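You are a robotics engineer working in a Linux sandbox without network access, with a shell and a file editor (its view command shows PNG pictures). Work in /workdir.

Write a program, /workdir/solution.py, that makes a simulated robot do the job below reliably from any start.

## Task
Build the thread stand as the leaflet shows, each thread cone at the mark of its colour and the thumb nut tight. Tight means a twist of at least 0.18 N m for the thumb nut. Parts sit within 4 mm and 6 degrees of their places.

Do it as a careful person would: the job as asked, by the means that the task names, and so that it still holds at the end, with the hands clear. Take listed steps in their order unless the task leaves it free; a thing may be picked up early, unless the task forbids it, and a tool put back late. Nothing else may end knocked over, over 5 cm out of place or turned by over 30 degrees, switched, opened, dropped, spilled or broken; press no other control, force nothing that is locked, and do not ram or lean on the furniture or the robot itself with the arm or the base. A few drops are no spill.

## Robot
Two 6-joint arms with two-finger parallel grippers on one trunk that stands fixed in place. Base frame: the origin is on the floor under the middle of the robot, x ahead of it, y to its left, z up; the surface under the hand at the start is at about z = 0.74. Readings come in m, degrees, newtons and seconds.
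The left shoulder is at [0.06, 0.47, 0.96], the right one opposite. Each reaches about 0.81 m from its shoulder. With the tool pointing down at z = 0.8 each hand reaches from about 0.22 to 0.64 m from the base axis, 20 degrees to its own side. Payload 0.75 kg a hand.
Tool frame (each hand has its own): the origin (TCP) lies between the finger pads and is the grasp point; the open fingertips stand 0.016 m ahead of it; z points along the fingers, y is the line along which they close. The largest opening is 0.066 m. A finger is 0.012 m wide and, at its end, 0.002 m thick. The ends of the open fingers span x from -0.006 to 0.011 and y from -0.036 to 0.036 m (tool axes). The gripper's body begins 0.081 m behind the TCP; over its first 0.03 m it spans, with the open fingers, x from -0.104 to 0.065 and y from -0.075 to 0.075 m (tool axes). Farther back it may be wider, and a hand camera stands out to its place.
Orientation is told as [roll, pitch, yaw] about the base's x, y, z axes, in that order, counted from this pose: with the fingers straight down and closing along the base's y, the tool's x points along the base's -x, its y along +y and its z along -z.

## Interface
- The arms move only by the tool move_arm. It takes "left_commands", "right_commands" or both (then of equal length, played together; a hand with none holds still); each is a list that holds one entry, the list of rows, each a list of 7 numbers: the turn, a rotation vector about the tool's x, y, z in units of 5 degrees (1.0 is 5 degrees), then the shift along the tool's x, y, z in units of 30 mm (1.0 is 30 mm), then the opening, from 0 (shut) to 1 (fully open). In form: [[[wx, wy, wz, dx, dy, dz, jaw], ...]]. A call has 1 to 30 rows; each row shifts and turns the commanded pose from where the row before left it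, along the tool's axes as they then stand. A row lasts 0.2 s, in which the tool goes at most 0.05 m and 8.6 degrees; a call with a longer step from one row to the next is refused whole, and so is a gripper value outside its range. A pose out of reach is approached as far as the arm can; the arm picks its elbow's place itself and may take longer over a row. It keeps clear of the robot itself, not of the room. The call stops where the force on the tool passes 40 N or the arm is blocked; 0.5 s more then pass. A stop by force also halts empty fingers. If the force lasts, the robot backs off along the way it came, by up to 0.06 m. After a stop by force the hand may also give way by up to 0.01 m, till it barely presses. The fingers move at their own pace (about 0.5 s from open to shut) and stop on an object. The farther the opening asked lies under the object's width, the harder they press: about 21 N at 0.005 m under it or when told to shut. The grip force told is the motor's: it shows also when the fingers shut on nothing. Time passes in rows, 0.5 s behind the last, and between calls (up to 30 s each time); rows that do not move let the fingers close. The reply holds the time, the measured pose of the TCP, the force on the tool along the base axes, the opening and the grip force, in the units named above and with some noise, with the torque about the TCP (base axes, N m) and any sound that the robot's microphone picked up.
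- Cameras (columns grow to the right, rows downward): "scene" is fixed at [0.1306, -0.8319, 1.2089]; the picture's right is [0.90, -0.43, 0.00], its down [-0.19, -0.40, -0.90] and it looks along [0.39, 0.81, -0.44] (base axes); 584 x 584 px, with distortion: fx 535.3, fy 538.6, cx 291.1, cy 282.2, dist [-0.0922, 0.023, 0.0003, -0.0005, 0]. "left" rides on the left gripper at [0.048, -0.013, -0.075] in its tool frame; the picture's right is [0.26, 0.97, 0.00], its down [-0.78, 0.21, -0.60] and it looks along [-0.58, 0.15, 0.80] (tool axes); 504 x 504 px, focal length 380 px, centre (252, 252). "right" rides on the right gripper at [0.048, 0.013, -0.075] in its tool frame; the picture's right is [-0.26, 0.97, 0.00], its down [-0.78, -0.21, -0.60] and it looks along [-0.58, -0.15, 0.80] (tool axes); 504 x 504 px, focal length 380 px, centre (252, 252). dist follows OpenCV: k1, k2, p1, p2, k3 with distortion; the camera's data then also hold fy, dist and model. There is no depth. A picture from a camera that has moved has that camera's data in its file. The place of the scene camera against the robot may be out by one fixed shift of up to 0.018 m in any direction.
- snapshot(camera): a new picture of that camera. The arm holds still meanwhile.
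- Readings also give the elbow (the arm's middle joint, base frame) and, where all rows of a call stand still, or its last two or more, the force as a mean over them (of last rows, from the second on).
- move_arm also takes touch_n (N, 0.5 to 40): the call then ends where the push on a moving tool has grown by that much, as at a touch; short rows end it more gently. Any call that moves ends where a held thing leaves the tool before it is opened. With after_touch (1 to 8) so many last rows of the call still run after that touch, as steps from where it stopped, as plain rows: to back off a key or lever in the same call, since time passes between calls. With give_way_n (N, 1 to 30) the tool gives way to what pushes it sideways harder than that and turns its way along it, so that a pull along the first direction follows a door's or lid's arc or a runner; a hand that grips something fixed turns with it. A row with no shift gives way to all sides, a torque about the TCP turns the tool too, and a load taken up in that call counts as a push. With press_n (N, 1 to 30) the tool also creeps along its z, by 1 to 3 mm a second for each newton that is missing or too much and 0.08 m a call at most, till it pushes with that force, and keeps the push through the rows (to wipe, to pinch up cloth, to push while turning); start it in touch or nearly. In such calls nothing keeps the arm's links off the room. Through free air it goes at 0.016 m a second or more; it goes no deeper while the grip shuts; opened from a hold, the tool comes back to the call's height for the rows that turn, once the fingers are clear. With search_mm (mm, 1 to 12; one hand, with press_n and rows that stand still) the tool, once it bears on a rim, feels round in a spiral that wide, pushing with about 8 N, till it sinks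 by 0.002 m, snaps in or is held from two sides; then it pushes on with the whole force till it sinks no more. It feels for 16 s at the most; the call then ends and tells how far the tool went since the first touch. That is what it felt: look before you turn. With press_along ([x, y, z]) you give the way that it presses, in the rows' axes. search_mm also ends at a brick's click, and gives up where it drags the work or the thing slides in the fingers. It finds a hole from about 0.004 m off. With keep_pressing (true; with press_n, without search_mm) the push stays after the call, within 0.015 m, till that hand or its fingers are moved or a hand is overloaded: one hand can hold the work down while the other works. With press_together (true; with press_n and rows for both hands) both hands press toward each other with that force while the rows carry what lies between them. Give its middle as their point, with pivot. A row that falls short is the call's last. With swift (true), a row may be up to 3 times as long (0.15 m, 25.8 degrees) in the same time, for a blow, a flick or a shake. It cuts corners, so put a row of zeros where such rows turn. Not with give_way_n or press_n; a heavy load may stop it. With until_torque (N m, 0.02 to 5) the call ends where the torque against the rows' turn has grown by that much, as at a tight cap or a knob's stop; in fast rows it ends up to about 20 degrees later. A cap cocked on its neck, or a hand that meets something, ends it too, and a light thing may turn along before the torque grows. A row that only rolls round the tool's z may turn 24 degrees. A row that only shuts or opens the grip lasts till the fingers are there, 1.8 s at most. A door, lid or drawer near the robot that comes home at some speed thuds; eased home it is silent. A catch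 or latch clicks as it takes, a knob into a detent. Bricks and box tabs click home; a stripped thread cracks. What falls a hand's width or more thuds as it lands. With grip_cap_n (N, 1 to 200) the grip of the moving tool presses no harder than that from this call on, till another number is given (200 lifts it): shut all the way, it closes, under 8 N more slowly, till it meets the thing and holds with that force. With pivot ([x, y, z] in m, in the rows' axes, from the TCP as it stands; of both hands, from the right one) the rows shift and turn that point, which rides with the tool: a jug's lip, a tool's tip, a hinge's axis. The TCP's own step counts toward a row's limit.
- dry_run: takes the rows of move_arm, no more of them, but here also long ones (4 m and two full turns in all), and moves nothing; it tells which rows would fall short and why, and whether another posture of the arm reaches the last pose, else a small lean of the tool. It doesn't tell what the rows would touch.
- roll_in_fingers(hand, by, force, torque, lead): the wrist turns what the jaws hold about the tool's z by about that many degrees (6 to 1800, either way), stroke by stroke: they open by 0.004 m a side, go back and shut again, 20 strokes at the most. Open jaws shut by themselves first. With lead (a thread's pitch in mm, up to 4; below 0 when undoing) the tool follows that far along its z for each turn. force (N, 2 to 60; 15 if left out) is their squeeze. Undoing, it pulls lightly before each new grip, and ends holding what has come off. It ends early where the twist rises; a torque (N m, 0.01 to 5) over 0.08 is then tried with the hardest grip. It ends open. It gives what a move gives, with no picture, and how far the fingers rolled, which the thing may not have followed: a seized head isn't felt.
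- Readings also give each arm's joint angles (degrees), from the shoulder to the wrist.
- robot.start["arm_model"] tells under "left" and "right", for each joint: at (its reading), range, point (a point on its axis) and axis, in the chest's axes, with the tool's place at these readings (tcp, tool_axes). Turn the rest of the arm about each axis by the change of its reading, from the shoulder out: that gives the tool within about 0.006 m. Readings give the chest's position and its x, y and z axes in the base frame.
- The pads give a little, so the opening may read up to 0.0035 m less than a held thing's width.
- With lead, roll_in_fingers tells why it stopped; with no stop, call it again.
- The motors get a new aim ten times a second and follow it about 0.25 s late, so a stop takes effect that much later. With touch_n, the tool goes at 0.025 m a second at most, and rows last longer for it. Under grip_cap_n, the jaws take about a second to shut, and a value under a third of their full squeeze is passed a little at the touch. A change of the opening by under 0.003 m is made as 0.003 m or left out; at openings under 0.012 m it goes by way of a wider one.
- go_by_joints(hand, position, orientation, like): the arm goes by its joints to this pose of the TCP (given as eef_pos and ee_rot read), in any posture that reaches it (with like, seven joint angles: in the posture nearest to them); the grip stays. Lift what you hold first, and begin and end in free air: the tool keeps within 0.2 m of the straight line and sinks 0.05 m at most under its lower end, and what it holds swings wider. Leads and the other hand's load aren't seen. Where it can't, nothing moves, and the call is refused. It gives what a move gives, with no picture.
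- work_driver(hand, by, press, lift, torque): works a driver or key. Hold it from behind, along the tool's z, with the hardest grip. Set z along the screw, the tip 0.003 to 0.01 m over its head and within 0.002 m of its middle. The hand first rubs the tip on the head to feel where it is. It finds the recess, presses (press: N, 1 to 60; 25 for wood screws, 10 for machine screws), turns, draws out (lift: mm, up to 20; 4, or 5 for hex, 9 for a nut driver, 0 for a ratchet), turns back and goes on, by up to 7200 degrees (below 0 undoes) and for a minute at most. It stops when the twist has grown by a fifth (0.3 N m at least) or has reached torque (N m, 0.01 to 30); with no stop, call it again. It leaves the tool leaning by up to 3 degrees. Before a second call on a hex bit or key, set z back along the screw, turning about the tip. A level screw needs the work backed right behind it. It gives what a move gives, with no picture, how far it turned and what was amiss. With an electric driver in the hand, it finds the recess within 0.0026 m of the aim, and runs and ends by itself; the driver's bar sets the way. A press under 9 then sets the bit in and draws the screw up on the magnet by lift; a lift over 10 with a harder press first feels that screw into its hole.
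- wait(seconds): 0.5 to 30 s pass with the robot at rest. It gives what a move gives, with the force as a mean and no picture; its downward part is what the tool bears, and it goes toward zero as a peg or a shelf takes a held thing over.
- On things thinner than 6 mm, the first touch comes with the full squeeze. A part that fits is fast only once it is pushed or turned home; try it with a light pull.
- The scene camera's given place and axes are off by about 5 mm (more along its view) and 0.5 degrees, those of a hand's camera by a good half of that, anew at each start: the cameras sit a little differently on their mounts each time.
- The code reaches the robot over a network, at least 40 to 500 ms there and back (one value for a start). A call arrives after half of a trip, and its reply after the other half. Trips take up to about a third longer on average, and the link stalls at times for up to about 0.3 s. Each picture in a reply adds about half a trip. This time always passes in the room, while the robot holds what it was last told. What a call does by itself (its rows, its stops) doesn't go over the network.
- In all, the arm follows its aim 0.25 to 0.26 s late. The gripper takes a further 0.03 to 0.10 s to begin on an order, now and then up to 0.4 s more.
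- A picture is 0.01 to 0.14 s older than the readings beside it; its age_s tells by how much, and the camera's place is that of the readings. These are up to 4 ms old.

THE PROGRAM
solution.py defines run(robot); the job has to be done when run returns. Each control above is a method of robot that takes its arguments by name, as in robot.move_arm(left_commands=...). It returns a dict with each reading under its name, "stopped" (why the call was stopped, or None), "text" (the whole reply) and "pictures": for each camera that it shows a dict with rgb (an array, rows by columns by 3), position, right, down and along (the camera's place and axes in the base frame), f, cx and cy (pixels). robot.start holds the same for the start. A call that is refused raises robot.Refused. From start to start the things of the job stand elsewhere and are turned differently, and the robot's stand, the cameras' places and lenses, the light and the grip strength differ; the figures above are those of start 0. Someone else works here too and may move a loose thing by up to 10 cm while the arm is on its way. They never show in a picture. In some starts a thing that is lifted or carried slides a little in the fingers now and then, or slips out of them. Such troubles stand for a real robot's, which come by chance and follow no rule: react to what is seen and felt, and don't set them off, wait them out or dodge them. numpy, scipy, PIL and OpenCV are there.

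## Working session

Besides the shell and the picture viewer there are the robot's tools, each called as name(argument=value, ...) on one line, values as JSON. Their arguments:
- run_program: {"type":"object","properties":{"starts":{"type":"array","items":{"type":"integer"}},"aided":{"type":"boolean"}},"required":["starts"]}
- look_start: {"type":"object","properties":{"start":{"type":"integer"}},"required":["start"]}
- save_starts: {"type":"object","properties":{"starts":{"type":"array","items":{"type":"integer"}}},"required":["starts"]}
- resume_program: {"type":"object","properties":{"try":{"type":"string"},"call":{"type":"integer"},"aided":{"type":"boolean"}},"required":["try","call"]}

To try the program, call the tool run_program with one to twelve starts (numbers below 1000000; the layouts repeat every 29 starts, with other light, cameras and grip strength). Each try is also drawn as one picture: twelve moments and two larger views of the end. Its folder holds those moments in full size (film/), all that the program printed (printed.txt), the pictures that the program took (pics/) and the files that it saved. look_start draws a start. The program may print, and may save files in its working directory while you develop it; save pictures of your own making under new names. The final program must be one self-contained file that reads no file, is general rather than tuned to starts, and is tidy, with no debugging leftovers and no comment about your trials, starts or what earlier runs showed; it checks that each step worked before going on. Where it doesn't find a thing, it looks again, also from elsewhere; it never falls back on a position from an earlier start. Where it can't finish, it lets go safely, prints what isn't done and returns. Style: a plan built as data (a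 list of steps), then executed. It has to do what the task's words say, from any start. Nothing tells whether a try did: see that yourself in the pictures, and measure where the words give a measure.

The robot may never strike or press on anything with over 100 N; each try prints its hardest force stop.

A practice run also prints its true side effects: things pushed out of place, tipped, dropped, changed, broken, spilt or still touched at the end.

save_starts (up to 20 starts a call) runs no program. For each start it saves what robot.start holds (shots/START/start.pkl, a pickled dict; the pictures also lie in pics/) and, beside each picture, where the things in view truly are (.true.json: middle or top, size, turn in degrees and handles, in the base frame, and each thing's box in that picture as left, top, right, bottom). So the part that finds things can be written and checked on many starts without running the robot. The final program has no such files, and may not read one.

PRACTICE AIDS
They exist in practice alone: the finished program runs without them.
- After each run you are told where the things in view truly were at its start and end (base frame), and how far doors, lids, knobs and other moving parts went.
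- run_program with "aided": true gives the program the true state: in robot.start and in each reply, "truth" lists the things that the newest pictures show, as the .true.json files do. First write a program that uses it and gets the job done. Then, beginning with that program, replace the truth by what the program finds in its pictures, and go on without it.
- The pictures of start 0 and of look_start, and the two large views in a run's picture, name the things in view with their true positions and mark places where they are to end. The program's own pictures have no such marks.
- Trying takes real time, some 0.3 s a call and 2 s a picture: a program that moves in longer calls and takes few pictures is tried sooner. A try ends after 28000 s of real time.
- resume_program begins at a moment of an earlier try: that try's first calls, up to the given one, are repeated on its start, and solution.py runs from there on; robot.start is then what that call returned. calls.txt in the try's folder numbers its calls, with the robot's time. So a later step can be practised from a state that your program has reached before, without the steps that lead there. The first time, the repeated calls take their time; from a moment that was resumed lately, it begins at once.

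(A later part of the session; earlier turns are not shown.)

```bash
cd /workdir && cat src/30_view.py src/40_calib.py src/45_arm.py
```

```text
# ------------------------------------------------------------------ pictures

def ramp(x, low, high):
    return np.clip((x - low) / (high - low), 0, 1)


def sample(image, uv):
    flat = uv.reshape(-1, 1, 2).astype(np.float32)
    parts = [cv2.remap(image, flat[i:i + 30000], None, cv2.INTER_LINEAR,
                       borderMode=cv2.BORDER_REPLICATE) for i in range(0, len(flat), 30000)]
    return np.concatenate(parts or [np.zeros(0)]).reshape(uv.shape[:-1] + image.shape[2:])


class View:
    """One picture, the pose of its camera and what is known to block the sight."""

    def __init__(self, picture, pose, doubt, blind=None):
        self.pose, self.doubt = pose, doubt
        self.focal = np.array([picture['f'], picture.get('fy', picture['f'])])
        self.centre = np.array([picture['cx'], picture['cy']]) - 0.5
        self.dist = np.array(picture.get('dist', np.zeros(5)), float)
        self.rgb = cv2.GaussianBlur(picture['rgb'].astype(np.float32), (0, 0), 0.6)
        self.size = self.rgb.shape[0]
        self.blind = np.zeros(self.rgb.shape[:2], bool) if blind is None else blind
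        self.screens, self.maps = [], {}
        self.lenience = 0.15                      # the worth of an edge that has the wrong colour
        r, g, b = np.log(self.rgb + 4).transpose(2, 0, 1)
        self.light, self.warm, self.green = np.log(self.rgb.mean(2) + 4), r - b, g - (r + b) / 2
        wood = (abs(self.warm - 0.65) < 0.25) & (abs(self.green - 0.04) < 0.1) & ~self.blind
        self.light -= np.median(self.light[wood]) if wood.sum() > 2000 else np.log(125)

    def paint(self, name):
        """How much each pixel looks like the named surface, from 0 to 1."""
        if name not in self.maps:
            light, warm, green = self.light, self.warm, self.green
            plain = ramp(abs(green), 0.22, 0.14)

            def tinted(hue, span, depth):
                r, g, b = self.rgb.transpose(2, 0, 1)
                off = wrap(np.arctan2(np.sqrt(3) * (g - b), 2 * r - g - b) / DEG - hue, 360)
                full = np.ptp(self.rgb, axis=2) / (self.rgb.max(2) + 8)
                return ramp(abs(off), 1.2 * span, 0.8 * span) * ramp(full, depth - 0.08, depth + 0.08)

            self.maps[name] = {
                'any': lambda: np.ones_like(light),
                'black': lambda: ramp(light, -0.6, -0.95) * ramp(abs(warm), 0.8, 0.55),
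                'grey': lambda: ramp(warm, 0.33, 0.18) * ramp(warm, -0.7, -0.5) * plain,
                'white': lambda: ramp(abs(warm - 0.15), 0.38, 0.24) * ramp(light, -0.6, -0.25) * plain,
                'wood': lambda: ramp(abs(warm - 0.7), 0.42, 0.3) * plain,
                'blue': lambda: tinted(-125, 16, 0.38),
                'green': lambda: tinted(93, 30, 0.42),
                'red': lambda: tinted(-2, 12, 0.38),
                'orange': lambda: tinted(16, 7, 0.64),
            }[name]().astype(np.float32)
        return self.maps[name]

    def project(self, points):
        q = (points - self.pose[:3, 3]) @ self.pose[:3, :3]
        xy = q[..., :2] / np.maximum(q[..., 2:], 1e-3)
        if self.dist.any():
            r = np.minimum((xy ** 2).sum(-1, keepdims=True), 2.0)
            xy = xy * (1 + self.dist[0] * r + self.dist[1] * r * r)
        return xy * self.focal + self.centre

    def ray(self, uv):
        xy = bent = (np.asarray(uv, float) - self.centre) / self.focal
        for _ in range(5 if self.dist.any() else 0):
            r = (xy ** 2).sum(-1, keepdims=True)
            xy = bent / (1 + self.dist[0] * r + self.dist[1] * r * r)
        return unit(np.concatenate([xy, np.ones_like(xy[..., :1])], -1) @ self.pose[:3, :3].T)

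    def at_height(self, uv, z):
        ray, eye = self.ray(uv), self.pose[:3, 3]
        return eye + ray * (z - eye[2]) / np.minimum(ray[..., 2:], -1e-3)

    def frames(self, points):
        """Whether points lie in the picture, and clear of the fingers."""
        uv = self.project(points)
        col, row = np.clip(np.round(uv), 0, self.size - 1).astype(int).T
        return ((uv > 4) & (uv < self.size - 5)).all(-1) & ~self.blind[row, col]

    def shows(self, points):
        inside = self.frames(points)
        for shape, pose in self.screens:
            back = inv(pose)
            inside[inside] = ~shape.hides(carry(back, self.pose[:3, 3]), carry(back, points[inside]))
        return inside

    def outline(self, shape, pose):
        """Visible edge points of a part: places, pixels, outward normals, paints, shares."""
        index = shape.seen_from(carry(inv(pose), self.pose[:3, 3]))
        points = carry(pose, shape.data[index, :3])
        keep = self.shows(points)
        index, points = index[keep], points[keep]
        uv = self.project(points)
        along, out = (self.project(points + 1e-4 * shape.data[index, i:i + 3] @ pose[:3, :3].T) - uv
                      for i in (3, 12))
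        normal = unit(along[:, ::-1] * [1, -1])
        normal *= np.where((normal * out).sum(1) < 0, -1, 1)[:, None]
        share = np.minimum(norm(along, axis=1) / 1e-4 * shape.data[index, 17] / 4, 1)
        return points, uv, normal, shape.paint[index], share

    def profiles(self, uv, normal, paint, reach):
        """Edge strength along each normal, in half pixels from -reach to reach."""
        steps = np.arange(-2 * reach - 1, 2 * reach + 2) / 2
        spots = uv[:, None] + steps[:, None] * normal[:, None]
        tangent = normal[:, None, ::-1] * [1, -1]
        colour = sum(sample(self.rgb, spots + k * tangent) for k in (-1, 0, 1)) / 3
        level = colour.mean(2)[:, 1:-1]
        slope = norm(colour[:, 2:] - colour[:, :-2], axis=2)
        strength = slope / (level + 25)
        fits = np.ones_like(strength)
        for name in set(paint) - {'any'}:
            mine = paint == name
            fits[mine] = sample(self.paint(name), spots[mine, 1:-1] - 2 * normal[mine, None])
        return steps[1:-1], slope, strength / (strength + 0.07) * (self.lenience + (1 - self.lenience) * fits)

    def edges(self, uv, normal, paint, reach):
        """Offset to the best edge near each outline point, and its worth."""
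        steps, slope, worth = self.profiles(uv, normal, paint, int(np.ceil(reach)) + 1)
        peak = (slope[:, 1:-1] >= slope[:, :-2]) & (slope[:, 1:-1] > slope[:, 2:])
        score = peak * worth[:, 1:-1] * np.exp(-0.5 * (steps[1:-1] / reach) ** 2)
        rows, best = np.arange(len(uv)), score.argmax(1) + 1
        a, b, c = (slope[rows, best + k] for k in (-1, 0, 1))
        offset = steps[best] + np.clip(0.25 * (c - a) / np.maximum(2 * b - a - c, 1e-6), -0.3, 0.3)
        return offset, np.where(score.max(1) > 0, worth[rows, best], 0)

    def slopes(self):
        """Edge strength across each of eight directions."""
        if 'slopes' not in self.maps:
            soft = cv2.GaussianBlur(self.rgb, (0, 0), 0.8)
            dx, dy = (cv2.Sobel(soft, -1, i, 1 - i, scale=1 / 8) for i in (1, 0))
            xx, xy, yy = (dx * dx).sum(2), (dx * dy).sum(2), (dy * dy).sum(2)
            level, maps = soft.mean(2) + 25, []
            for a in np.arange(8) * np.pi / 8:
                c, s = np.cos(a), np.sin(a)
                across = np.maximum(c * c * xx + 2 * c * s * xy + s * s * yy, 0)
                strength = np.sqrt(across) / level
                aligned = (across / (xx + yy + 1e-6)) ** 2
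                maps.append((strength / (strength + 0.05) * aligned * ~self.blind).astype(np.float32))
            self.maps['slopes'] = maps
        return self.maps['slopes']

    def sweep(self, shape, pose, reach, blur=1.2, level=True):
        """The pose shifted (level, or across the sight) to where its outline fits best, and how well."""
        points, uv, normal, paint, share = self.outline(shape, pose)
        if len(uv) < 8:
            return pose, 0.0
        pad, total = reach + 3, np.zeros((2 * reach + 1,) * 2, np.float32)
        slopes = [np.pad(m, pad) for m in self.slopes()]
        paints = {name: np.pad(0.15 + 0.85 * self.paint(name), pad) for name in set(paint)}
        way = np.round(np.arctan2(normal[:, 1], normal[:, 0]) / np.pi * 8).astype(int) % 8
        for (u, v), (i, j), k, name, w in zip(np.round(uv).astype(int) + 3,
                                              np.round(uv - 2 * normal).astype(int) + 3, way, paint, share):
            n = len(total)
            total += w * slopes[k][v:v + n, u:u + n] * paints[name][j:j + n, i:i + n]
        total = cv2.GaussianBlur(total / share.sum(), (0, 0), blur)
        offsets = np.arange(-reach, reach + 1)
        total *= 1 - 0.15 * (offsets[:, None] ** 2 + offsets ** 2) / reach ** 2
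        row, col = np.unravel_index(total.argmax(), total.shape)
        middle, eye = points.mean(0), self.pose[:3, 3]
        pixel = self.project(middle) + [col - reach, row - reach]
        place = self.at_height(pixel, middle[2]) if level else eye + self.ray(pixel) * norm(middle - eye)
        return nudged(pose, np.r_[place - middle, 0, 0, 0]), float(total.max())


class Fit:
    """A part's pose as fitted to one picture."""

    def __init__(self, view, shape, guess, cov, start=None, reaches=(5, 3, 2, 1.5, 1.2)):
        shift = lever(guess[:3, 3] - view.pose[:3, 3])
        prior = inv(cov + shift @ view.doubt @ shift.T)
        self.pose = guess if start is None else start
        self.support, self.count, self.info = 0.0, 0.0, np.zeros((6, 6))
        for reach in reaches:
            points, uv, normal, paint, share = view.outline(shape, self.pose)
            if len(uv) < 8:
                self.support = 0.0
                break
            offset, worth = view.edges(uv, normal, paint, reach)
            grad = np.stack([((view.project(points + 1e-5 * e) - uv) * normal).sum(1) / 1e-5
                             for e in np.eye(3)], 1)
            J = np.c_[grad, np.cross(points - self.pose[:3, 3], grad)]
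            pull, step = prior @ gap(self.pose, guess), np.zeros(6)
            for scale in (reach, reach / 2, reach / 3, reach / 3):
                weight = share * worth ** 2 / (1 + ((offset - J @ step) / scale) ** 2) ** 2
                self.info = J.T @ (J * weight[:, None])
                step = np.linalg.solve(self.info + prior, J.T @ (weight * offset) + pull)
            self.pose = nudged(self.pose, step)
            hit = (abs(offset - J @ step) < 1.0) * ramp(worth, 0.2, 0.45)
            self.support, self.count = float(hit @ share / share.sum()), float(hit @ share)
        self.view, self.cov = view, inv(self.info + prior)
        moved = gap(guess, self.pose)
        self.surprise = float(np.sqrt(moved @ prior @ moved))


# ------------------------------------------------------------------ calibration

def finger_shape():
    shape = Shape(0.8)
    for wedge in finger_hulls(FULL_OPENING)[::2]:
        shape.hull(wedge / MM, 'black')
    keep = shape.data[:, 2] > -0.036
    shape.data, shape.paint = shape.data[keep], shape.paint[keep]
    return shape


class Calibration:
    """Where the hands and their cameras truly are, learnt from pictures of the base and the fingers.

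    Each arm has 17 unknowns: six joint offsets, the shift and lean of its foot, its camera's seat.
    Each place at which the base was seen adds three: x, y and yaw.
    """

    DEVIATION = np.r_[np.array([1.5, 0.6, 0.6, 3, 2, 2]) * DEG, [2.5 * MM] * 3, [0.25 * DEG] * 2,
                      [2.2 * MM] * 3, [0.2 * DEG] * 3]
    SPAN = {'left': np.arange(17), 'right': np.arange(17, 34)}
    SCATTER = spread(0.25, 0.25, 0.05, 0.05)

    def __init__(self):
        self.x, self.cov = np.zeros(34), np.diag(np.tile(self.DEVIATION, 2) ** 2)
        self.sightings, self.seats = [], {hand: [] for hand in SIDE}

    def foot(self, hand):
        ideal = frame(shoulder(hand))
        return nudged(ideal, np.r_[self.x[self.SPAN[hand][6:11]], 0]) @ inv(ideal)

    def mount(self, hand):
        return nudged(camera_mount(hand), self.x[self.SPAN[hand][11:]])

    def tool(self, hand, motors):
        return self.foot(hand) @ forward(hand, motors + self.x[self.SPAN[hand][:6]])[0]

    def motors(self, hand, tool):
        return joints_for(hand, inv(self.foot(hand)) @ tool) - self.x[self.SPAN[hand][:6]]

    def camera(self, hand, motors):
        """The camera's pose at these motor angles, and how it hangs on the unknowns."""
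        tool = self.tool(hand, motors)
        pose = tool @ self.mount(hand)
        H = np.zeros((6, len(self.x)))
        H[:, self.SPAN[hand]] = np.c_[lever(pose[:3, 3] - tool[:3, 3]) @ jacobian(hand, motors),
                                      lever(pose[:3, 3] - shoulder(hand))[:, :5],
                                      np.kron(np.eye(2), tool[:3, :3])]
        return pose, H

    def doubt(self, hand, q):
        H = self.camera(hand, q)[1]
        return H @ self.cov @ H.T + self.SCATTER

    def place(self, view):
        """Gives a hand's picture the camera pose that is best known by now."""
        view.pose, view.doubt = self.camera(view.hand, view.motors)[0], self.doubt(view.hand, view.motors)
        return view

    def base(self, first=-3):
        x, y, yaw = self.x[first:][:3]
        return frame([x, y, TABLE], rot_z(yaw))

    def new_place(self, pose):
        self.x = np.r_[self.x, pose[:2, 3], yaw_of(pose)]
        self.cov = np.pad(self.cov, (0, 3))
        self.cov[-3:, -3:] = np.diag([0.05, 0.05, 0.1]) ** 2

    def misfit(self, hand, q, seen, info, first):
        """One sighting's residual, its slope and its noise."""
        camera, H = self.camera(hand, q)
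        base = camera @ seen
        shift = lever(base[:3, 3] - camera[:3, 3])
        H = -shift @ H
        H[[0, 1, 5], [first, first + 1, first + 2]] = 1
        return gap(self.base(first), base), H, inv(info + inv(spread(50, 50, 30, 30))) + shift @ self.SCATTER @ shift.T

    def add(self, hand, q, fit):
        sighting = (hand, q, inv(fit.view.pose) @ fit.pose, fit.info)
        if self.sightings:
            residual, H, noise = self.misfit(*sighting, len(self.x) - 3)
        if not self.sightings or residual @ np.linalg.solve(H @ self.cov @ H.T + noise, residual) > 120:
            self.new_place(fit.pose)
        self.sightings.append((*sighting, len(self.x) - 3))
        self.solve()

    def add_fingers(self, hand, picture):
        view, shape = View(picture, camera_mount(hand), spread(2.5, 2.5, 0.25, 0.25)), finger_shape()
        start = view.sweep(shape, np.eye(4), 30, level=False)[0]
        fit = Fit(view, shape, np.eye(4), np.zeros((6, 6)), start, (10, 8, 6, 4, 3, 2, 1.5))
        if fit.support > 0.6:
            self.seats[hand].append(gap(view.pose, inv(fit.pose) @ view.pose))
            self.solve()

    def solve(self):
        extra = len(self.x) - 34
        for _ in range(3):
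            info = np.diag(np.r_[np.tile(self.DEVIATION, 2) ** -2, np.ones(extra)])
            pull = info @ np.r_[-self.x[:34], np.zeros(extra)]
            for hand, seats in self.seats.items():
                if seats:
                    part = self.SPAN[hand][11:]
                    weight = 1 / np.diag(spread(0.35, 0.5, 0.15, 0.15))
                    info[part, part] += weight
                    pull[part] += weight * (np.median(seats, 0) - self.x[part])
            for sighting in self.sightings:
                residual, H, noise = self.misfit(*sighting)
                weight = inv(noise + H @ self.cov @ H.T)
                weight = inv(noise) / (1 + residual @ weight @ residual / 30)
                info += H.T @ weight @ H
                pull += H.T @ weight @ residual
            self.x = self.x + np.linalg.solve(info, pull)
        self.cov = inv(info)


# ------------------------------------------------------------------ moving an arm

class Trouble(Exception):
    """A step did not work; it may be tried again."""


class Arm:
    """One arm, moved in true (calibrated) terms, with its sag and friction allowed for."""

    def __init__(self, robot, hand, calibration):
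        self.robot, self.hand, self.calibration = robot, hand, calibration
        self.jaw, self.held, self.in_hand = 1.0, None, None
        self.home = joints_for(hand, tool_pose([0.3, 0.45 * SIDE[hand], 1.05], 0, 0))
        self.read(robot.start)
        self.aim, self.bias = self.motors, np.zeros(6)

    def read(self, reply):
        self.reply, self.width = reply, reply[self.hand + '_width']
        self.motors = joints_for(self.hand, read_pose(reply, self.hand))

    @property
    def pose(self):
        return self.calibration.tool(self.hand, self.motors)

    @property
    def q(self):
        return joints_for(self.hand, self.pose)

    def balls(self, width=None):
        """The gripper and what it holds, as balls in the tool's frame."""
        balls = body_balls(max(self.width, self.jaw * FULL_OPENING) if width is None or self.held else width)
        return np.r_[balls, carry_balls(self.in_hand, self.held.kind.shape.balls())] if self.held else balls

    def to_motors(self, q):
        return self.calibration.motors(self.hand, forward(self.hand, q)[0])

    def aims(self, path, wrench=np.zeros(6)):
        """Motor aims that take the true joints along a path, pushing with `wrench` at the TCP."""
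        aims, reached, lead = [], self.motors, np.zeros(6)
        for q, load in zip(path, np.broadcast_to(wrench, (len(path), 6))):
            q = self.to_motors(q)
            moving = abs(q - reached) > 0.05 * DEG
            lead = np.where(moving, PLAY * np.sign(q - reached), lead)
            reached = np.where(moving, q, reached)
            torques = jacobian(self.hand, q).T @ load - weight_torques(self.hand, q)
            aims.append(reached + lead + self.bias + torques / STIFFNESS)
        return aims

    def rows(self, aims, splits=None):
        """The rows of move_arm for a list of aims, and the aim that each row ends at."""
        rows, ends, at = [], [], self.aim
        for aim in aims:
            T0 = forward(self.hand, at)[0]
            step = gap(T0, forward(self.hand, aim)[0])
            n = splits or int(max(norm(step[:3]) / 0.04, norm(step[3:]) / (7 * DEG))) + 1
            for k in range(1, n + 1):
                ends.append(at + (aim - at) * k / n)
                T1 = forward(self.hand, ends[-1])[0]
                d, T0 = inv(T0) @ T1, T1
                rows.append(np.r_[turn_of(d[:3, :3]) / (5 * DEG), d[:3, 3] / 0.03, self.jaw].tolist())
            at = aim
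        return rows, ends

    def note(self, reply, aim):
        """Takes in the reply to a call that should have ended at `aim`."""
        self.read(reply)
        self.aim = self.motors.copy() if reply['stopped'] else aim

    def take(self, reply, aim):
        self.note(reply, aim)
        if reply['stopped']:
            raise Trouble(f"the {self.hand} arm was stopped: {reply['stopped']}")
        if 'out of reach' in reply['text']:
            self.go_by_joints(self.motors)
            raise Trouble(f'the {self.hand} arm was at the end of its reach')

    def send(self, aims):
        rows, ends = self.rows(aims)
        for i in range(0, len(rows), 30):
            reply = self.robot.move_arm(**{self.hand + '_commands': [rows[i:i + 30]]})
            self.take(reply, ends[i:i + 30][-1])

    def follow(self, path, free=True, wrench=np.zeros(6)):
        """Goes along a path of true joint angles. In free air it learns from what it falls short."""
        goal = self.to_motors(path[-1])
        asked = abs(goal - self.motors) > 0.05 * DEG
        self.send(self.aims(path, wrench))
        if free:
            self.bias = np.clip(self.bias + 0.6 * asked * (goal - self.motors), -1.5 * DEG, 1.5 * DEG)

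    def go_by_joints(self, motors):
        """From any posture to these motor angles; this also tells exactly what is commanded."""
        T = forward(self.hand, motors)[0]
        like = np.insert(motors / DEG * ([-1, 1, 1, -1, 1, -1] if self.hand == 'left' else 1), 2, 0)
        angles = Rotation.from_matrix(T[:3, :3] @ FINGERS_DOWN).as_euler('xyz', degrees=True)
        self.note(self.robot.go_by_joints(hand=self.hand, position=T[:3, 3].tolist(),
                                          orientation=angles.tolist(), like=like.tolist()), motors)

    def straight(self, goal, step, start=None):
        """Joint angles along a straight line of the tool."""
        start = self.pose if start is None else start
        move = gap(start, goal)
        n = int(max(norm(move[:3]) / step, norm(move[3:]) / (4 * DEG))) + 1
        poses = [nudged(start, move * k / n) for k in range(1, n + 1)]
        path = [joints_for(self.hand, T) for T in poses]
        if max(norm(wrist_of(self.hand, T)) for T in poses) > REACH + 6 * MM or not in_range(path[-1], 3 * DEG):
            raise Trouble(f'out of the {self.hand} arm\'s reach')
        return path

    def line(self, goal, step=10 * MM, **options):
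        self.follow(self.straight(goal, step), **options)

    def settle(self, goal, point=(0, 0, 0), within=0.9 * MM, height=1.5 * MM, lean=0.8 * DEG, tries=10):
        """Brings a point that rides with the tool to its place, in the end by the wrist alone."""
        for _ in range(tries):
            pose = self.pose
            shift = lever(pose[:3, :3] @ point)
            miss = np.r_[carry(goal, point) - carry(pose, point), gap(pose, goal)[3:]]
            if norm(miss[:2]) < within and abs(miss[2]) < height and norm(miss[3:]) < lean:
                break
            weights = 1 / np.r_[within / 5, within / 5, height / 2, [lean / 2] * 3]
            J = weights[:, None] * (shift @ jacobian(self.hand, self.q))
            ease = np.diag((np.array([0.1, 0.12, 0.12, 0.6, 0.6, 1.0]) * DEG) ** -2.0)
            if norm(miss[:3]) > 3 * MM or abs(miss[2]) > height or norm(miss[3:]) > lean:
                ease = ease / 100
            self.follow([self.q + np.linalg.solve(J.T @ J + ease, J.T @ (weights * miss))])
        return norm((carry(goal, point) - carry(self.pose, point))[:2])

    def grip(self, width):
        self.jaw = float(np.clip(width / FULL_OPENING, 0, 1))
        self.take(self.robot.move_arm(**{self.hand + '_commands': [[[0.0] * 6 + [self.jaw]] * 3]}), self.aim)

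    def grips(self, kind):
        """Whether the fingers stand as they do on a part of this kind."""
        return abs(self.width - (kind.width - 1.2) * MM) < 3.5 * MM

    def roll(self, angle, **options):
        """Turns the last joint alone; gives the torque against the turn, or None if that ended it."""
        n = int(abs(angle) / (12 * DEG)) + 1
        rows = [[0.0, 0.0, angle / n / (5 * DEG), 0.0, 0.0, 0.0, self.jaw]] * n
        reply = self.robot.move_arm(**{self.hand + '_commands': [rows]}, **options)
        if 'torque' in (reply['stopped'] or ''):
            return self.note(reply, self.aim)
        self.take(reply, self.aim + np.eye(6)[5] * angle)
        return -np.sign(angle) * self.pose[:3, 2] @ reply[self.hand + '_torque']

    def push(self, poses, force):
        """Goes through some tool poses while the held part is pushed down along its axis."""
        wrench = np.r_[-UP, np.cross(poses[-1][:3, :3] @ self.in_hand[:3, 3], -UP)]
        self.follow([joints_for(self.hand, T) for T in poses], False, np.reshape(force, (-1, 1)) * wrench)

    def look(self):
        picture = self.robot.snapshot(camera=self.hand)['pictures'][self.hand]
        axes = Rotation.from_matrix(np.transpose([picture[k] for k in ('right', 'down', 'along')]))
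        tool = frame(picture['position'], axes.as_matrix()) @ inv(camera_mount(self.hand))
        self.motors = joints_for(self.hand, tool)
        view = View(picture, None, None, finger_mask(self.calibration.mount(self.hand), self.width, 5))
        view.picture, view.hand, view.motors = picture, self.hand, self.motors
        return self.calibration.place(view)
```

```bash
cd /workdir && cat src/50_world.py src/60_find.py src/65_watch.py
```

```text
# ------------------------------------------------------------------ the table, and ways through it

TRUNK = Shape(100).block(oblong(700, 1600, 0, -155), oblong(700, 1600, 825, -155), 'any')


@dataclass(eq=False)
class Thing:
    kind: Kind
    pose: np.ndarray
    host: object = None      # the rack or the base, if it sits in one
    seat: object = None      # its place in the stand, once it is seen to sit there
    held: bool = False
    lost: bool = False

    @property
    def place(self):
        return self.pose[:3, 3]

    @property
    def middle(self):
        return carry(self.pose, UP * self.kind.top / 2)

    @property
    def upright(self):
        return self.pose[2, 2] > 0.97


class World:
    """What stands where, and collision-free ways for the arms."""

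    def __init__(self):
        self.things, self.table, self.marks, self.known = [], None, None, False

    def all(self, name):
        return [thing for thing in self.things if thing.kind.name == name]

    def one(self, name):
        return self.all(name)[0]

    def group(self, thing):
        """A thing and all that sits in it."""
        return [other for other in self.things if thing in (other, other.host)]

    def shape_of(self, thing):
        shape = Shape()
        for member in self.group(thing):
            shape.add(member.kind.shape, inv(thing.pose) @ member.pose)
        return shape

    def shift(self, thing, pose):
        move = pose @ inv(thing.pose)
        for member in self.group(thing):
            member.pose = move @ member.pose

    def solids_of(self, things):
        return [solid for thing in things if not thing.held for solid in thing.kind.shape.solids_at(thing.pose)]

    def solids(self, skip=()):
        """All that an arm could hit. Until the parts are known, the room that they may take counts too."""
        solids = [box((-1, -1, 0), (1.5, 1, TABLE - 5 * MM)), *TRUNK.solids]
        if not self.known:
            solids += [box((0, -1, 0), (1, 1, 0.89))]
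        if not self.all('leaflet'):
            solids += [box((0.52, -0.25, 0), (1, 0.36, 1.02))]
        return solids + self.walls() + self.solids_of(thing for thing in self.things if thing not in skip)

    def walls(self, margin=0.0):
        back, left = (0.72, 0.59) if self.table is None else self.table[1]
        return [box((back - margin, -1, 0), (2, 1, 2)), box((-1, left - margin, 0), (2, 2, 2))]

    def on_table(self, points, margin=0.0):
        least, most = self.table
        return ((points[..., :2] > least + margin) & (points[..., :2] < most - margin)).all(-1)

    def room(self, hand, path, balls, skip=()):
        """The least clearance of the arm at each point of a path."""
        every = np.concatenate([arm_balls(hand, q, balls) for q in path])
        return clearance(every, self.solids(skip)).reshape(len(path), -1).min(1)

    def route(self, arm, goal):
        """A path from where the arm is to the joint angles `goal`, slow where room is scarce."""
        hand, balls, start = arm.hand, arm.balls(), arm.q
        ends = [forward(hand, q)[0] for q in (start, goal)]

        def rise(T, height):
            """The way straight up from T, drawing in where the reach runs out."""
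            way = []
            for dz in np.arange(height - T[2, 3], 0.004, -0.02)[::-1]:
                up = raised(T, dz)
                w = wrist_of(hand, up)
                up[:2, 3] -= unit(w[:2]) * max(0, norm(w[:2]) - np.sqrt(REACH ** 2 - w[2] ** 2))
                way.append(joints_for(hand, up))
                way[-1][4] = min(way[-1][4], LIMITS[4, 1] - 7 * DEG)
            return way

        lowest, best = min(T[2, 3] for T in ends), (np.inf,)
        for height, via in [(h, []) for h in (0, lowest + 0.03, 0.9, 0.94, 0.98, 1.02, 1.06, 1.11, 1.16)] + \
                           [(h, [arm.home]) for h in (0.94, 1.0, 1.06, 1.14)]:
            corners = [start, *rise(ends[0], height), *via, *rise(ends[1], height)[::-1], goal]
            path = [start] + [a + (b - a) * t for a, b in zip(corners, corners[1:])
                              for t in np.linspace(0, 1, int(abs(b - a) @ JOINT_LEVERS / 0.012) + 2)[1:]]
            way = np.r_[0, np.cumsum(abs(np.diff(path, axis=0)) @ JOINT_LEVERS)]
            if way[-1] < best[0] and all(in_range(q, 4 * DEG) for q in corners[1:-1]):
                room = self.room(hand, path, balls)
                cost = np.diff(way) @ (1 + 300 * np.exp(-room[1:] / (4.5 * MM)))
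                if cost < best[0] and room.min() > min(2 * MM, room[0] - 2 * MM, room[-1] - 2 * MM):
                    best = cost, room, way, path
        if best[0] == np.inf:
            raise Trouble(f'no free way for the {hand} arm')
        _, room, way, path = best
        rows = np.r_[0, np.cumsum(np.diff(way) / np.clip(room[1:], 0.012, 0.05))]
        ticks = np.linspace(0, rows[-1], int(rows[-1]) + 2)[1:]
        return list(np.transpose([np.interp(ticks, rows, joint) for joint in np.transpose(path)])) + [goal]

    def go(self, arm, pose):
        arm.follow(self.route(arm, joints_for(arm.hand, pose)))

    def go_home(self, arm):
        if abs(arm.q - arm.home).max() > 5 * DEG:
            arm.follow(self.route(arm, arm.home))

    def screens(self, skip=()):
        return [(TRUNK, np.eye(4))] + [(t.kind.shape, t.pose) for t in self.things if t not in skip]

    def viewpoints(self, arm, target, distance, rng, steep=65 * DEG, skip=(), count=150):
        """Free poses of the tool from which its camera sees a point, the most fitting first."""
        hand, mount, found = arm.hand, camera_mount(arm.hand), []
        for _ in range(count):
            swing, tilt = rng.uniform(-60, 60) * DEG, rng.uniform(-30, 45) * DEG
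            far = distance * rng.uniform(0.9, 1.5)
            T = tool_pose(target, bearing(hand, target) + swing, tilt)
            sight = T[:3, :3] @ mount[:3, :3] @ unit(np.array([0, -0.27, 1]))
            T[:3, 3] -= T[:3, :3] @ mount[:3, 3] + sight * far
            q = reachable(hand, T)
            if q is not None and T[0, 3] > 0.23:
                cost = 2 * abs(np.arcsin(-sight[2]) - steep) + 2 * far / distance + 0.3 * abs(swing)
                found.append((cost + rng.uniform(0, 0.5), T, q))
        balls = arm.balls(FULL_OPENING)
        for _, T, q in sorted(found, key=lambda item: item[0]):
            eye = (T @ mount)[:3, 3]
            if self.room(hand, [q], balls)[0] > 0.015 and not any(
                    shape.hides(carry(inv(pose), eye), carry(inv(pose), target[None]))[0]
                    for shape, pose in self.screens(skip)):
                yield T


# ------------------------------------------------------------------ finding things

ON_TABLE = spread(10, 1.0, 0.3, 8)
FOUND = 0.55             # share of a part's edges that has to show where they are expected
PITCH = 3 * MM


def locate(view, shape, guess, off=12 * MM, cov=ON_TABLE):
    """Fits a part that is expected within `off` of a guess."""
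    reach = int(np.clip(off * view.focal[0] / norm(view.pose[:3, 3] - guess[:3, 3]), 6, 60))
    return Fit(view, shape, guess, cov, view.sweep(shape, guess, reach)[0])


def confirm(views, shape, guess, off=12 * MM, cov=ON_TABLE):
    """Fits a part in the pictures that show most of it; gives their mean support and its pose."""
    sizes = [view.outline(shape, guess)[4].sum() for view in views]
    fits = [locate(views[i], shape, guess, off, cov) for i in np.argsort(sizes)[::-1][:3]
            if sizes[i] > max(14, 0.45 * max(sizes))]
    if not fits:
        return 0.0, guess
    best = max(fits, key=lambda fit: fit.count * fit.support)
    supports = [Fit(fit.view, shape, best.pose, spread(2, 1, 0.3, 1)).support for fit in fits]
    return float(np.mean(sorted(supports)[-2:])), best.pose


def hunches(views, kind, area, count, foot=TABLE, yaws=None, solids=None):
    """Poses at which a map of the table, as drawn from the pictures, shows a part's colour and cross-section."""
    span = int(norm(kind.shape.data[:, :2], axis=1).max() / PITCH) + 5
    xs, ys = (np.arange(a - 5 * PITCH, b + 5 * PITCH, PITCH) for a, b in zip(*area))
    grid = cells(xs, ys, foot + kind.level * MM)
    total, seen = np.zeros((2, len(grid)))
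    for view in views:
        framed = view.frames(grid)
        sight = view.pose[:3, 3] - grid[framed]
        weight = ramp(unit(sight)[:, 2], 0.35, 0.7) / (sight ** 2).sum(1)
        total[framed] += weight * sample(view.paint(kind.paint), view.project(grid[framed]))
        seen[framed] += weight
    painted = ((total + 0.1) / (seen + 0.5)).reshape(len(xs), -1).astype(np.float32)
    if yaws is None:
        yaws = np.arange(0, 2 * np.pi / kind.turns, min(2 / span, 0.4)) if kind.turns else [0]
    offsets, scores = np.arange(-span, span + 1) * PITCH, []
    for yaw in yaws:
        spots = cells(offsets, offsets, kind.level * MM) @ rot_z(yaw)
        away = clearance(np.c_[spots, np.zeros(len(spots))], solids or kind.shape.solids).reshape(len(offsets), -1)
        inside, ring = away <= 0, (away > 4 * MM) & (away < 12 * MM)
        scores.append(cv2.filter2D(painted, -1, np.float32(inside / inside.sum() - ring / ring.sum())))
    best, score, found = np.argmax(scores, 0), np.max(scores, 0), []
    score[:5] = score[-5:] = score[:, :5] = score[:, -5:] = 0
    while len(found) < count and score.max() > 0.12:
        i, j = np.unravel_index(score.argmax(), score.shape)
        found.append(frame([xs[i], ys[j], foot], rot_z(yaws[best[i, j]])))
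        score[np.hypot(*np.ogrid[-i:len(xs) - i, -j:len(ys) - j]) < 7] = 0
    return found


def fit_base(view, guess, reach=40):
    """Fits the base in a picture whose camera may still be off by some degrees."""
    shape, eye, axis, best = KINDS['base'].shape, view.pose[:3, 3], view.pose[:3, 2], None
    for depth, roll in [(d, r) for d in (0, -0.012, 0.012) for r in (0, -3, 3)]:
        start = nudged(frame(eye), np.r_[axis * depth, axis * roll * DEG]) @ frame(-eye) @ guess
        start = view.sweep(shape, start, reach, 2, level=False)[0]
        fit = Fit(view, shape, guess, spread(30, 1, 0.1, 8), start, (8, 6, 5, 4, 3, 2, 1.5, 1.2, 1.2))
        if best is None or fit.support > best.support:
            best = fit
        if best.support > 0.82:
            break
    return best


def search_base(view):
    shape = KINDS['base'].shape
    grid = cells(np.arange(0.28, 0.7, 0.06), np.arange(-0.2, 0.33, 0.06), TABLE)
    grid = grid[view.frames(grid + 12 * MM * UP)]
    found = [view.sweep(shape, frame(p, rot_z(yaw * DEG)), 40, 2.5) for p in grid for yaw in range(-15, 16, 6)]
    found = [item for item in found if view.outline(shape, item[0])[4].sum() > 120]
    fits = [fit_base(view, pose, 12) for pose, _ in sorted(found, key=lambda item: -item[1])[:4]]
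    return max(fits, key=lambda fit: fit.support, default=None)


def table_outline(views):
    """The corners of the rectangle in which the pictures show wood."""
    xs, ys = np.arange(0.1, 1.0, 0.004), np.arange(-0.75, 0.85, 0.004)
    grid = cells(xs, ys, TABLE)
    votes, seen = np.zeros(len(grid)), np.zeros(len(grid))
    for view in views:
        shown = view.frames(grid) & (unit(view.pose[:3, 3] - grid)[:, 2] > 0.4)
        votes += shown * (sample(view.paint('wood') * ramp(view.light, -0.75, -0.5), view.project(grid)) - 0.45)
        seen += shown
    wood = (votes / np.maximum(seen, 1)).reshape(len(xs), len(ys))

    def best_run(values, profile):
        total = np.cumsum(profile)
        end = np.argmax(total - np.minimum.accumulate(total))
        return values[np.argmin(total[:end + 1])] + 0.002, values[end] + 0.002

    front, back = best_run(xs, wood[:, (abs(ys) > 0.2) & (abs(ys) < 0.5)].sum(1))
    right, left = best_run(ys, wood[(xs > front) & (xs < back)].sum(0) + 0.1 * (abs(ys) < 0.3) * len(xs))
    return np.array([front, right]), np.array([back, left])



class Watch:
    """Finds the things with the hand cameras, and keeps the world up to date."""

    SURVEY = [(0.33, 0.14, 0), (0.33, 0.42, 0), (0.52, 0.38, 0.08), (0.64, 0.46, 0.03), (0.68, 0.3, 0.03), (0.5, 0.24, 0)]

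    def __init__(self, world, arms, calibration):
        self.world, self.arms, self.calibration = world, arms, calibration
        self.rng, self.views = np.random.default_rng(0), []

    def look_at(self, arm, target, distance, steep=68 * DEG, skip=()):
        """A list of one picture of a point, or an empty one if the arm has no sight of it."""
        pose = next(self.world.viewpoints(arm, target, distance, self.rng, steep, skip), None)
        if pose is None:
            return []
        self.use(arm)
        self.world.go(arm, pose)
        return [arm.look()]

    def use(self, arm):
        """Makes room for an arm."""
        for other in self.arms.values():
            if other is not arm:
                self.world.go_home(other)

    def nearer(self, point):
        return self.arms['left' if point[1] > 0 else 'right']

    def calibrate(self, arm, pictures):
        """Pictures the base from the poses that tell most about the arm's errors."""
        calibration, world, hand, good = self.calibration, self.world, arm.hand, 0
        self.use(arm)
        for _ in range(pictures + 8):
            if calibration.sightings:
                base = world.one('base').pose
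                poses = [pose for y in (-0.06, 0, 0.06) for pose in islice(world.viewpoints(
                    arm, carry(base, [-0.02, y, 0.02]), 0.26, self.rng, self.rng.uniform(35, 85) * DEG,
                    world.all('base')), 15)]
            else:
                middle = np.array([0.47, 0.07, TABLE]) + self.rng.uniform(-0.03, 0.03, 3)
                poses = list(islice(world.viewpoints(arm, middle, 0.28, self.rng), 1))
            if not poses:
                continue
            world.go(arm, max(poses, key=lambda pose: np.linalg.slogdet(
                calibration.doubt(hand, joints_for(hand, pose)) + 4 * calibration.SCATTER)[1]))
            view = arm.look()
            calibration.add_fingers(hand, view.picture)
            calibration.place(view).screens = world.screens(world.all('base'))
            fit = fit_base(view, base, 55) if calibration.sightings else None
            if fit is None or fit.support < 0.75:
                fit = search_base(view)
            if fit and fit.support > 0.75 and fit.count > 150:
                calibration.add(hand, view.motors, fit)
                if not world.all('base'):
                    world.things.append(Thing(KINDS['base'], fit.pose))
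                world.shift(world.one('base'), calibration.base())
                self.views.append(view)
                good += 1
            if good == pictures:
                return
        raise Trouble(f'the {hand} camera does not find the base')

    def survey(self):
        """Finds the table's edges and everything on it."""
        world, fresh = self.world, []
        for hand, arm in self.arms.items():
            for x, y, z in self.SURVEY:
                fresh += self.look_at(arm, np.array([x, y * SIDE[hand] + 0.03, TABLE + z]), 0.33)
        views = [self.calibration.place(view) for view in self.views] + fresh
        world.table = table_outline(fresh)
        for _ in range(10):
            for kind in KINDS.values():
                while kind.stands and len(world.all(kind.name)) < kind.count and self.enter(views, kind):
                    pass
            missing = [kind for kind in KINDS.values() if len(world.all(kind.name)) < kind.count]
            if not missing:
                world.known, world.marks, self.views = True, self.read_marks(views), []
                return
            for kind in (missing[0], missing[-1]):
                views += self.look_where_unseen(views, world.table, kind)
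        raise Trouble('not found: ' + ', '.join(kind.name for kind in missing))

    def look_where_unseen(self, views, area, kind):
        """One more picture, of the free part of an area that the pictures so far show least."""
        grid = cells(*(np.arange(a + 0.03, b - 0.02, 0.02) for a, b in zip(*area)), TABLE + kind.level * MM)
        grid = grid[self.world.on_table(grid, 0.02)]
        grid = grid[clearance(np.c_[grid, np.zeros(len(grid))], self.world.solids_of(self.world.things)) > 0.01]
        seen = np.zeros(len(grid))
        for view in views:
            view.screens = self.world.screens()
            sight = view.pose[:3, 3] - grid
            seen += view.shows(grid) * ramp(unit(sight)[:, 2], 0.4, 0.7) * ramp(norm(sight, axis=1), 0.6, 0.4)
        near = np.exp(-(norm(grid[:, None] - grid, axis=2) / 0.08) ** 2)
        target = grid[np.argmax(near @ 0.3 ** seen * self.rng.uniform(0.7, 1, len(grid)))]
        return self.look_at(self.nearer(target), target, 0.28, self.rng.uniform(55, 85) * DEG)

    def enter(self, views, kind):
        """Adds one more thing of a kind to the world, if the pictures show one."""
        world = self.world
        things = [Thing(kind, np.eye(4))]
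        if kind.name == 'rack':
            things += [Thing(KINDS[name], frame(np.array([0, y, RACK_FLOOR]) * MM), things[0])
                       for name, y, _ in RACK_HOLES]
        world.things += things
        if not self.spot(views, things[0], world.table):
            del world.things[-len(things):]
        return things[0] in world.things

    def guesses(self, views, thing, area):
        kind, group = thing.kind, self.world.group(thing)
        if kind.name == 'leaflet':
            return hunches(views, kind, (area[0] + [0.2, 0.3], area[1] - [0.1, 0.3]), 4,
                           yaws=np.arange(-16, 17) * DEG, solids=[box((0, -0.21, -1), (0.012, 0.21, 1))])
        if kind.name == 'rack':
            tops = [(pose[:3, 3], inv(mast.pose) @ thing.pose) for mast in group if mast.kind.paint == 'black'
                    for pose in hunches(views, mast.kind, area, 4, TABLE + RACK_FLOOR * MM, [0])]
            return [frame(p, rot_z(yaw_of(thing.pose) + yaw * DEG)) @ seat
                    for yaw in (0, -6, 6, -12, 12) for p, seat in tops]
        return hunches(views, kind, area, 5 + 3 * kind.count)

    def spot(self, views, thing, area):
        """Moves a thing to where the pictures show one like it, apart from all other things."""
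        world, group = self.world, self.world.group(thing)
        shape, best = world.shape_of(thing), (FOUND, None)
        others = world.solids_of(other for other in world.things if other not in group)
        for view in views:
            view.screens = world.screens(group)
        core = np.array([[*solid.pose[:3, 3], solid.half.min() / 2] for solid in shape.solids])
        for guess in self.guesses(views, thing, area):
            if clearance(carry_balls(guess, core), others).min() > 0:
                support, pose = confirm(views, shape, guess)
                if support > best[0] and clearance(carry_balls(pose, core), others).min() > 0:
                    best = support, pose
            if best[0] > 0.8:
                break
        if best[1] is not None:
            world.shift(thing, best[1])
        return best[1] is not None

    def read_marks(self, views):
        """The colour of the mark at each boss."""
        base, votes = self.world.one('base').pose, np.zeros((4, 4))
        for view, (i, (_, y)) in product(views, enumerate(BOSSES)):
            view.screens = self.world.screens(self.world.all('base'))
            patch = carry(base, cells(np.array([-58, -55, -52]), y + np.array([-22, -15, 15, 22]), 12) * MM)
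            uv = view.project(patch[view.shows(patch)])
            votes[i] += [sample(view.paint(colour), uv).sum() for colour in COLOURS]
        order = max(permutations(range(4)), key=lambda order: votes[range(4), order].sum())
        return [COLOURS[i] for i in order]

    def fit(self, view, thing, off=8 * MM):
        """Fits a thing that is on the table, with all that sits in it, near its last place."""
        world = self.world
        view.screens, view.lenience = world.screens(world.group(thing)), 0.45
        guess = levelled(thing.pose) if thing.upright else thing.pose
        fit = locate(view, world.shape_of(thing), guess, off)
        if fit.support > FOUND and fit.count > 14:
            world.shift(thing, fit.pose)
            return True
        return False

    def fit_alone(self, view, thing, cov):
        """Fits a part that sits in another one."""
        view.screens, view.lenience = self.world.screens([thing]), 0.6
        fit = Fit(view, thing.kind.shape, thing.pose, cov, reaches=(6, 4, 3, 2, 1.5))
        if fit.support > FOUND and fit.count > 8:
            thing.pose = fit.pose
            return True
        return False

    def fit_held(self, view, arm):
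        """Measures how a part sits between the fingers, where it may have slid or swung."""
        own = copy(view)
        own.pose, own.doubt = self.calibration.mount(arm.hand), self.calibration.SCATTER
        own.screens, own.lenience = [], 0.7
        shift = lever(arm.in_hand[:3, 3] - PAD)
        cov = shift @ np.diag(np.r_[np.array([1.5, 0.3, 2]) * MM, np.array([0.7, 3, 1]) * DEG] ** 2) @ shift.T
        fit = Fit(own, arm.held.kind.shape, arm.in_hand, cov, reaches=(10, 7, 5, 3, 2, 1.5))
        if fit.support > FOUND:
            arm.in_hand = fit.pose
        arm.held.pose = arm.pose @ arm.in_hand
        return fit.support > FOUND

    def search(self, thing):
        """Looks for a thing that is not at its last place: first around it, then farther off."""
        world, last = self.world, thing.place.copy()
        skip, world.known = world.group(thing), False
        try:
            for span, pictures in ((0.13, 4), (0.3, 6), (1.0, 12)):
                area = np.maximum(last[:2] - span, world.table[0]), np.minimum(last[:2] + span, world.table[1])
                views = self.look_at(self.nearer(last), last, 0.28, skip=skip)
                for _ in range(pictures):
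                    if self.spot(views, thing, area):
                        thing.lost = False
                        return
                    views += self.look_where_unseen(views, area, thing.kind)
        finally:
            world.known = True
        raise Trouble(f'the {thing.kind.name} is not to be found')
```

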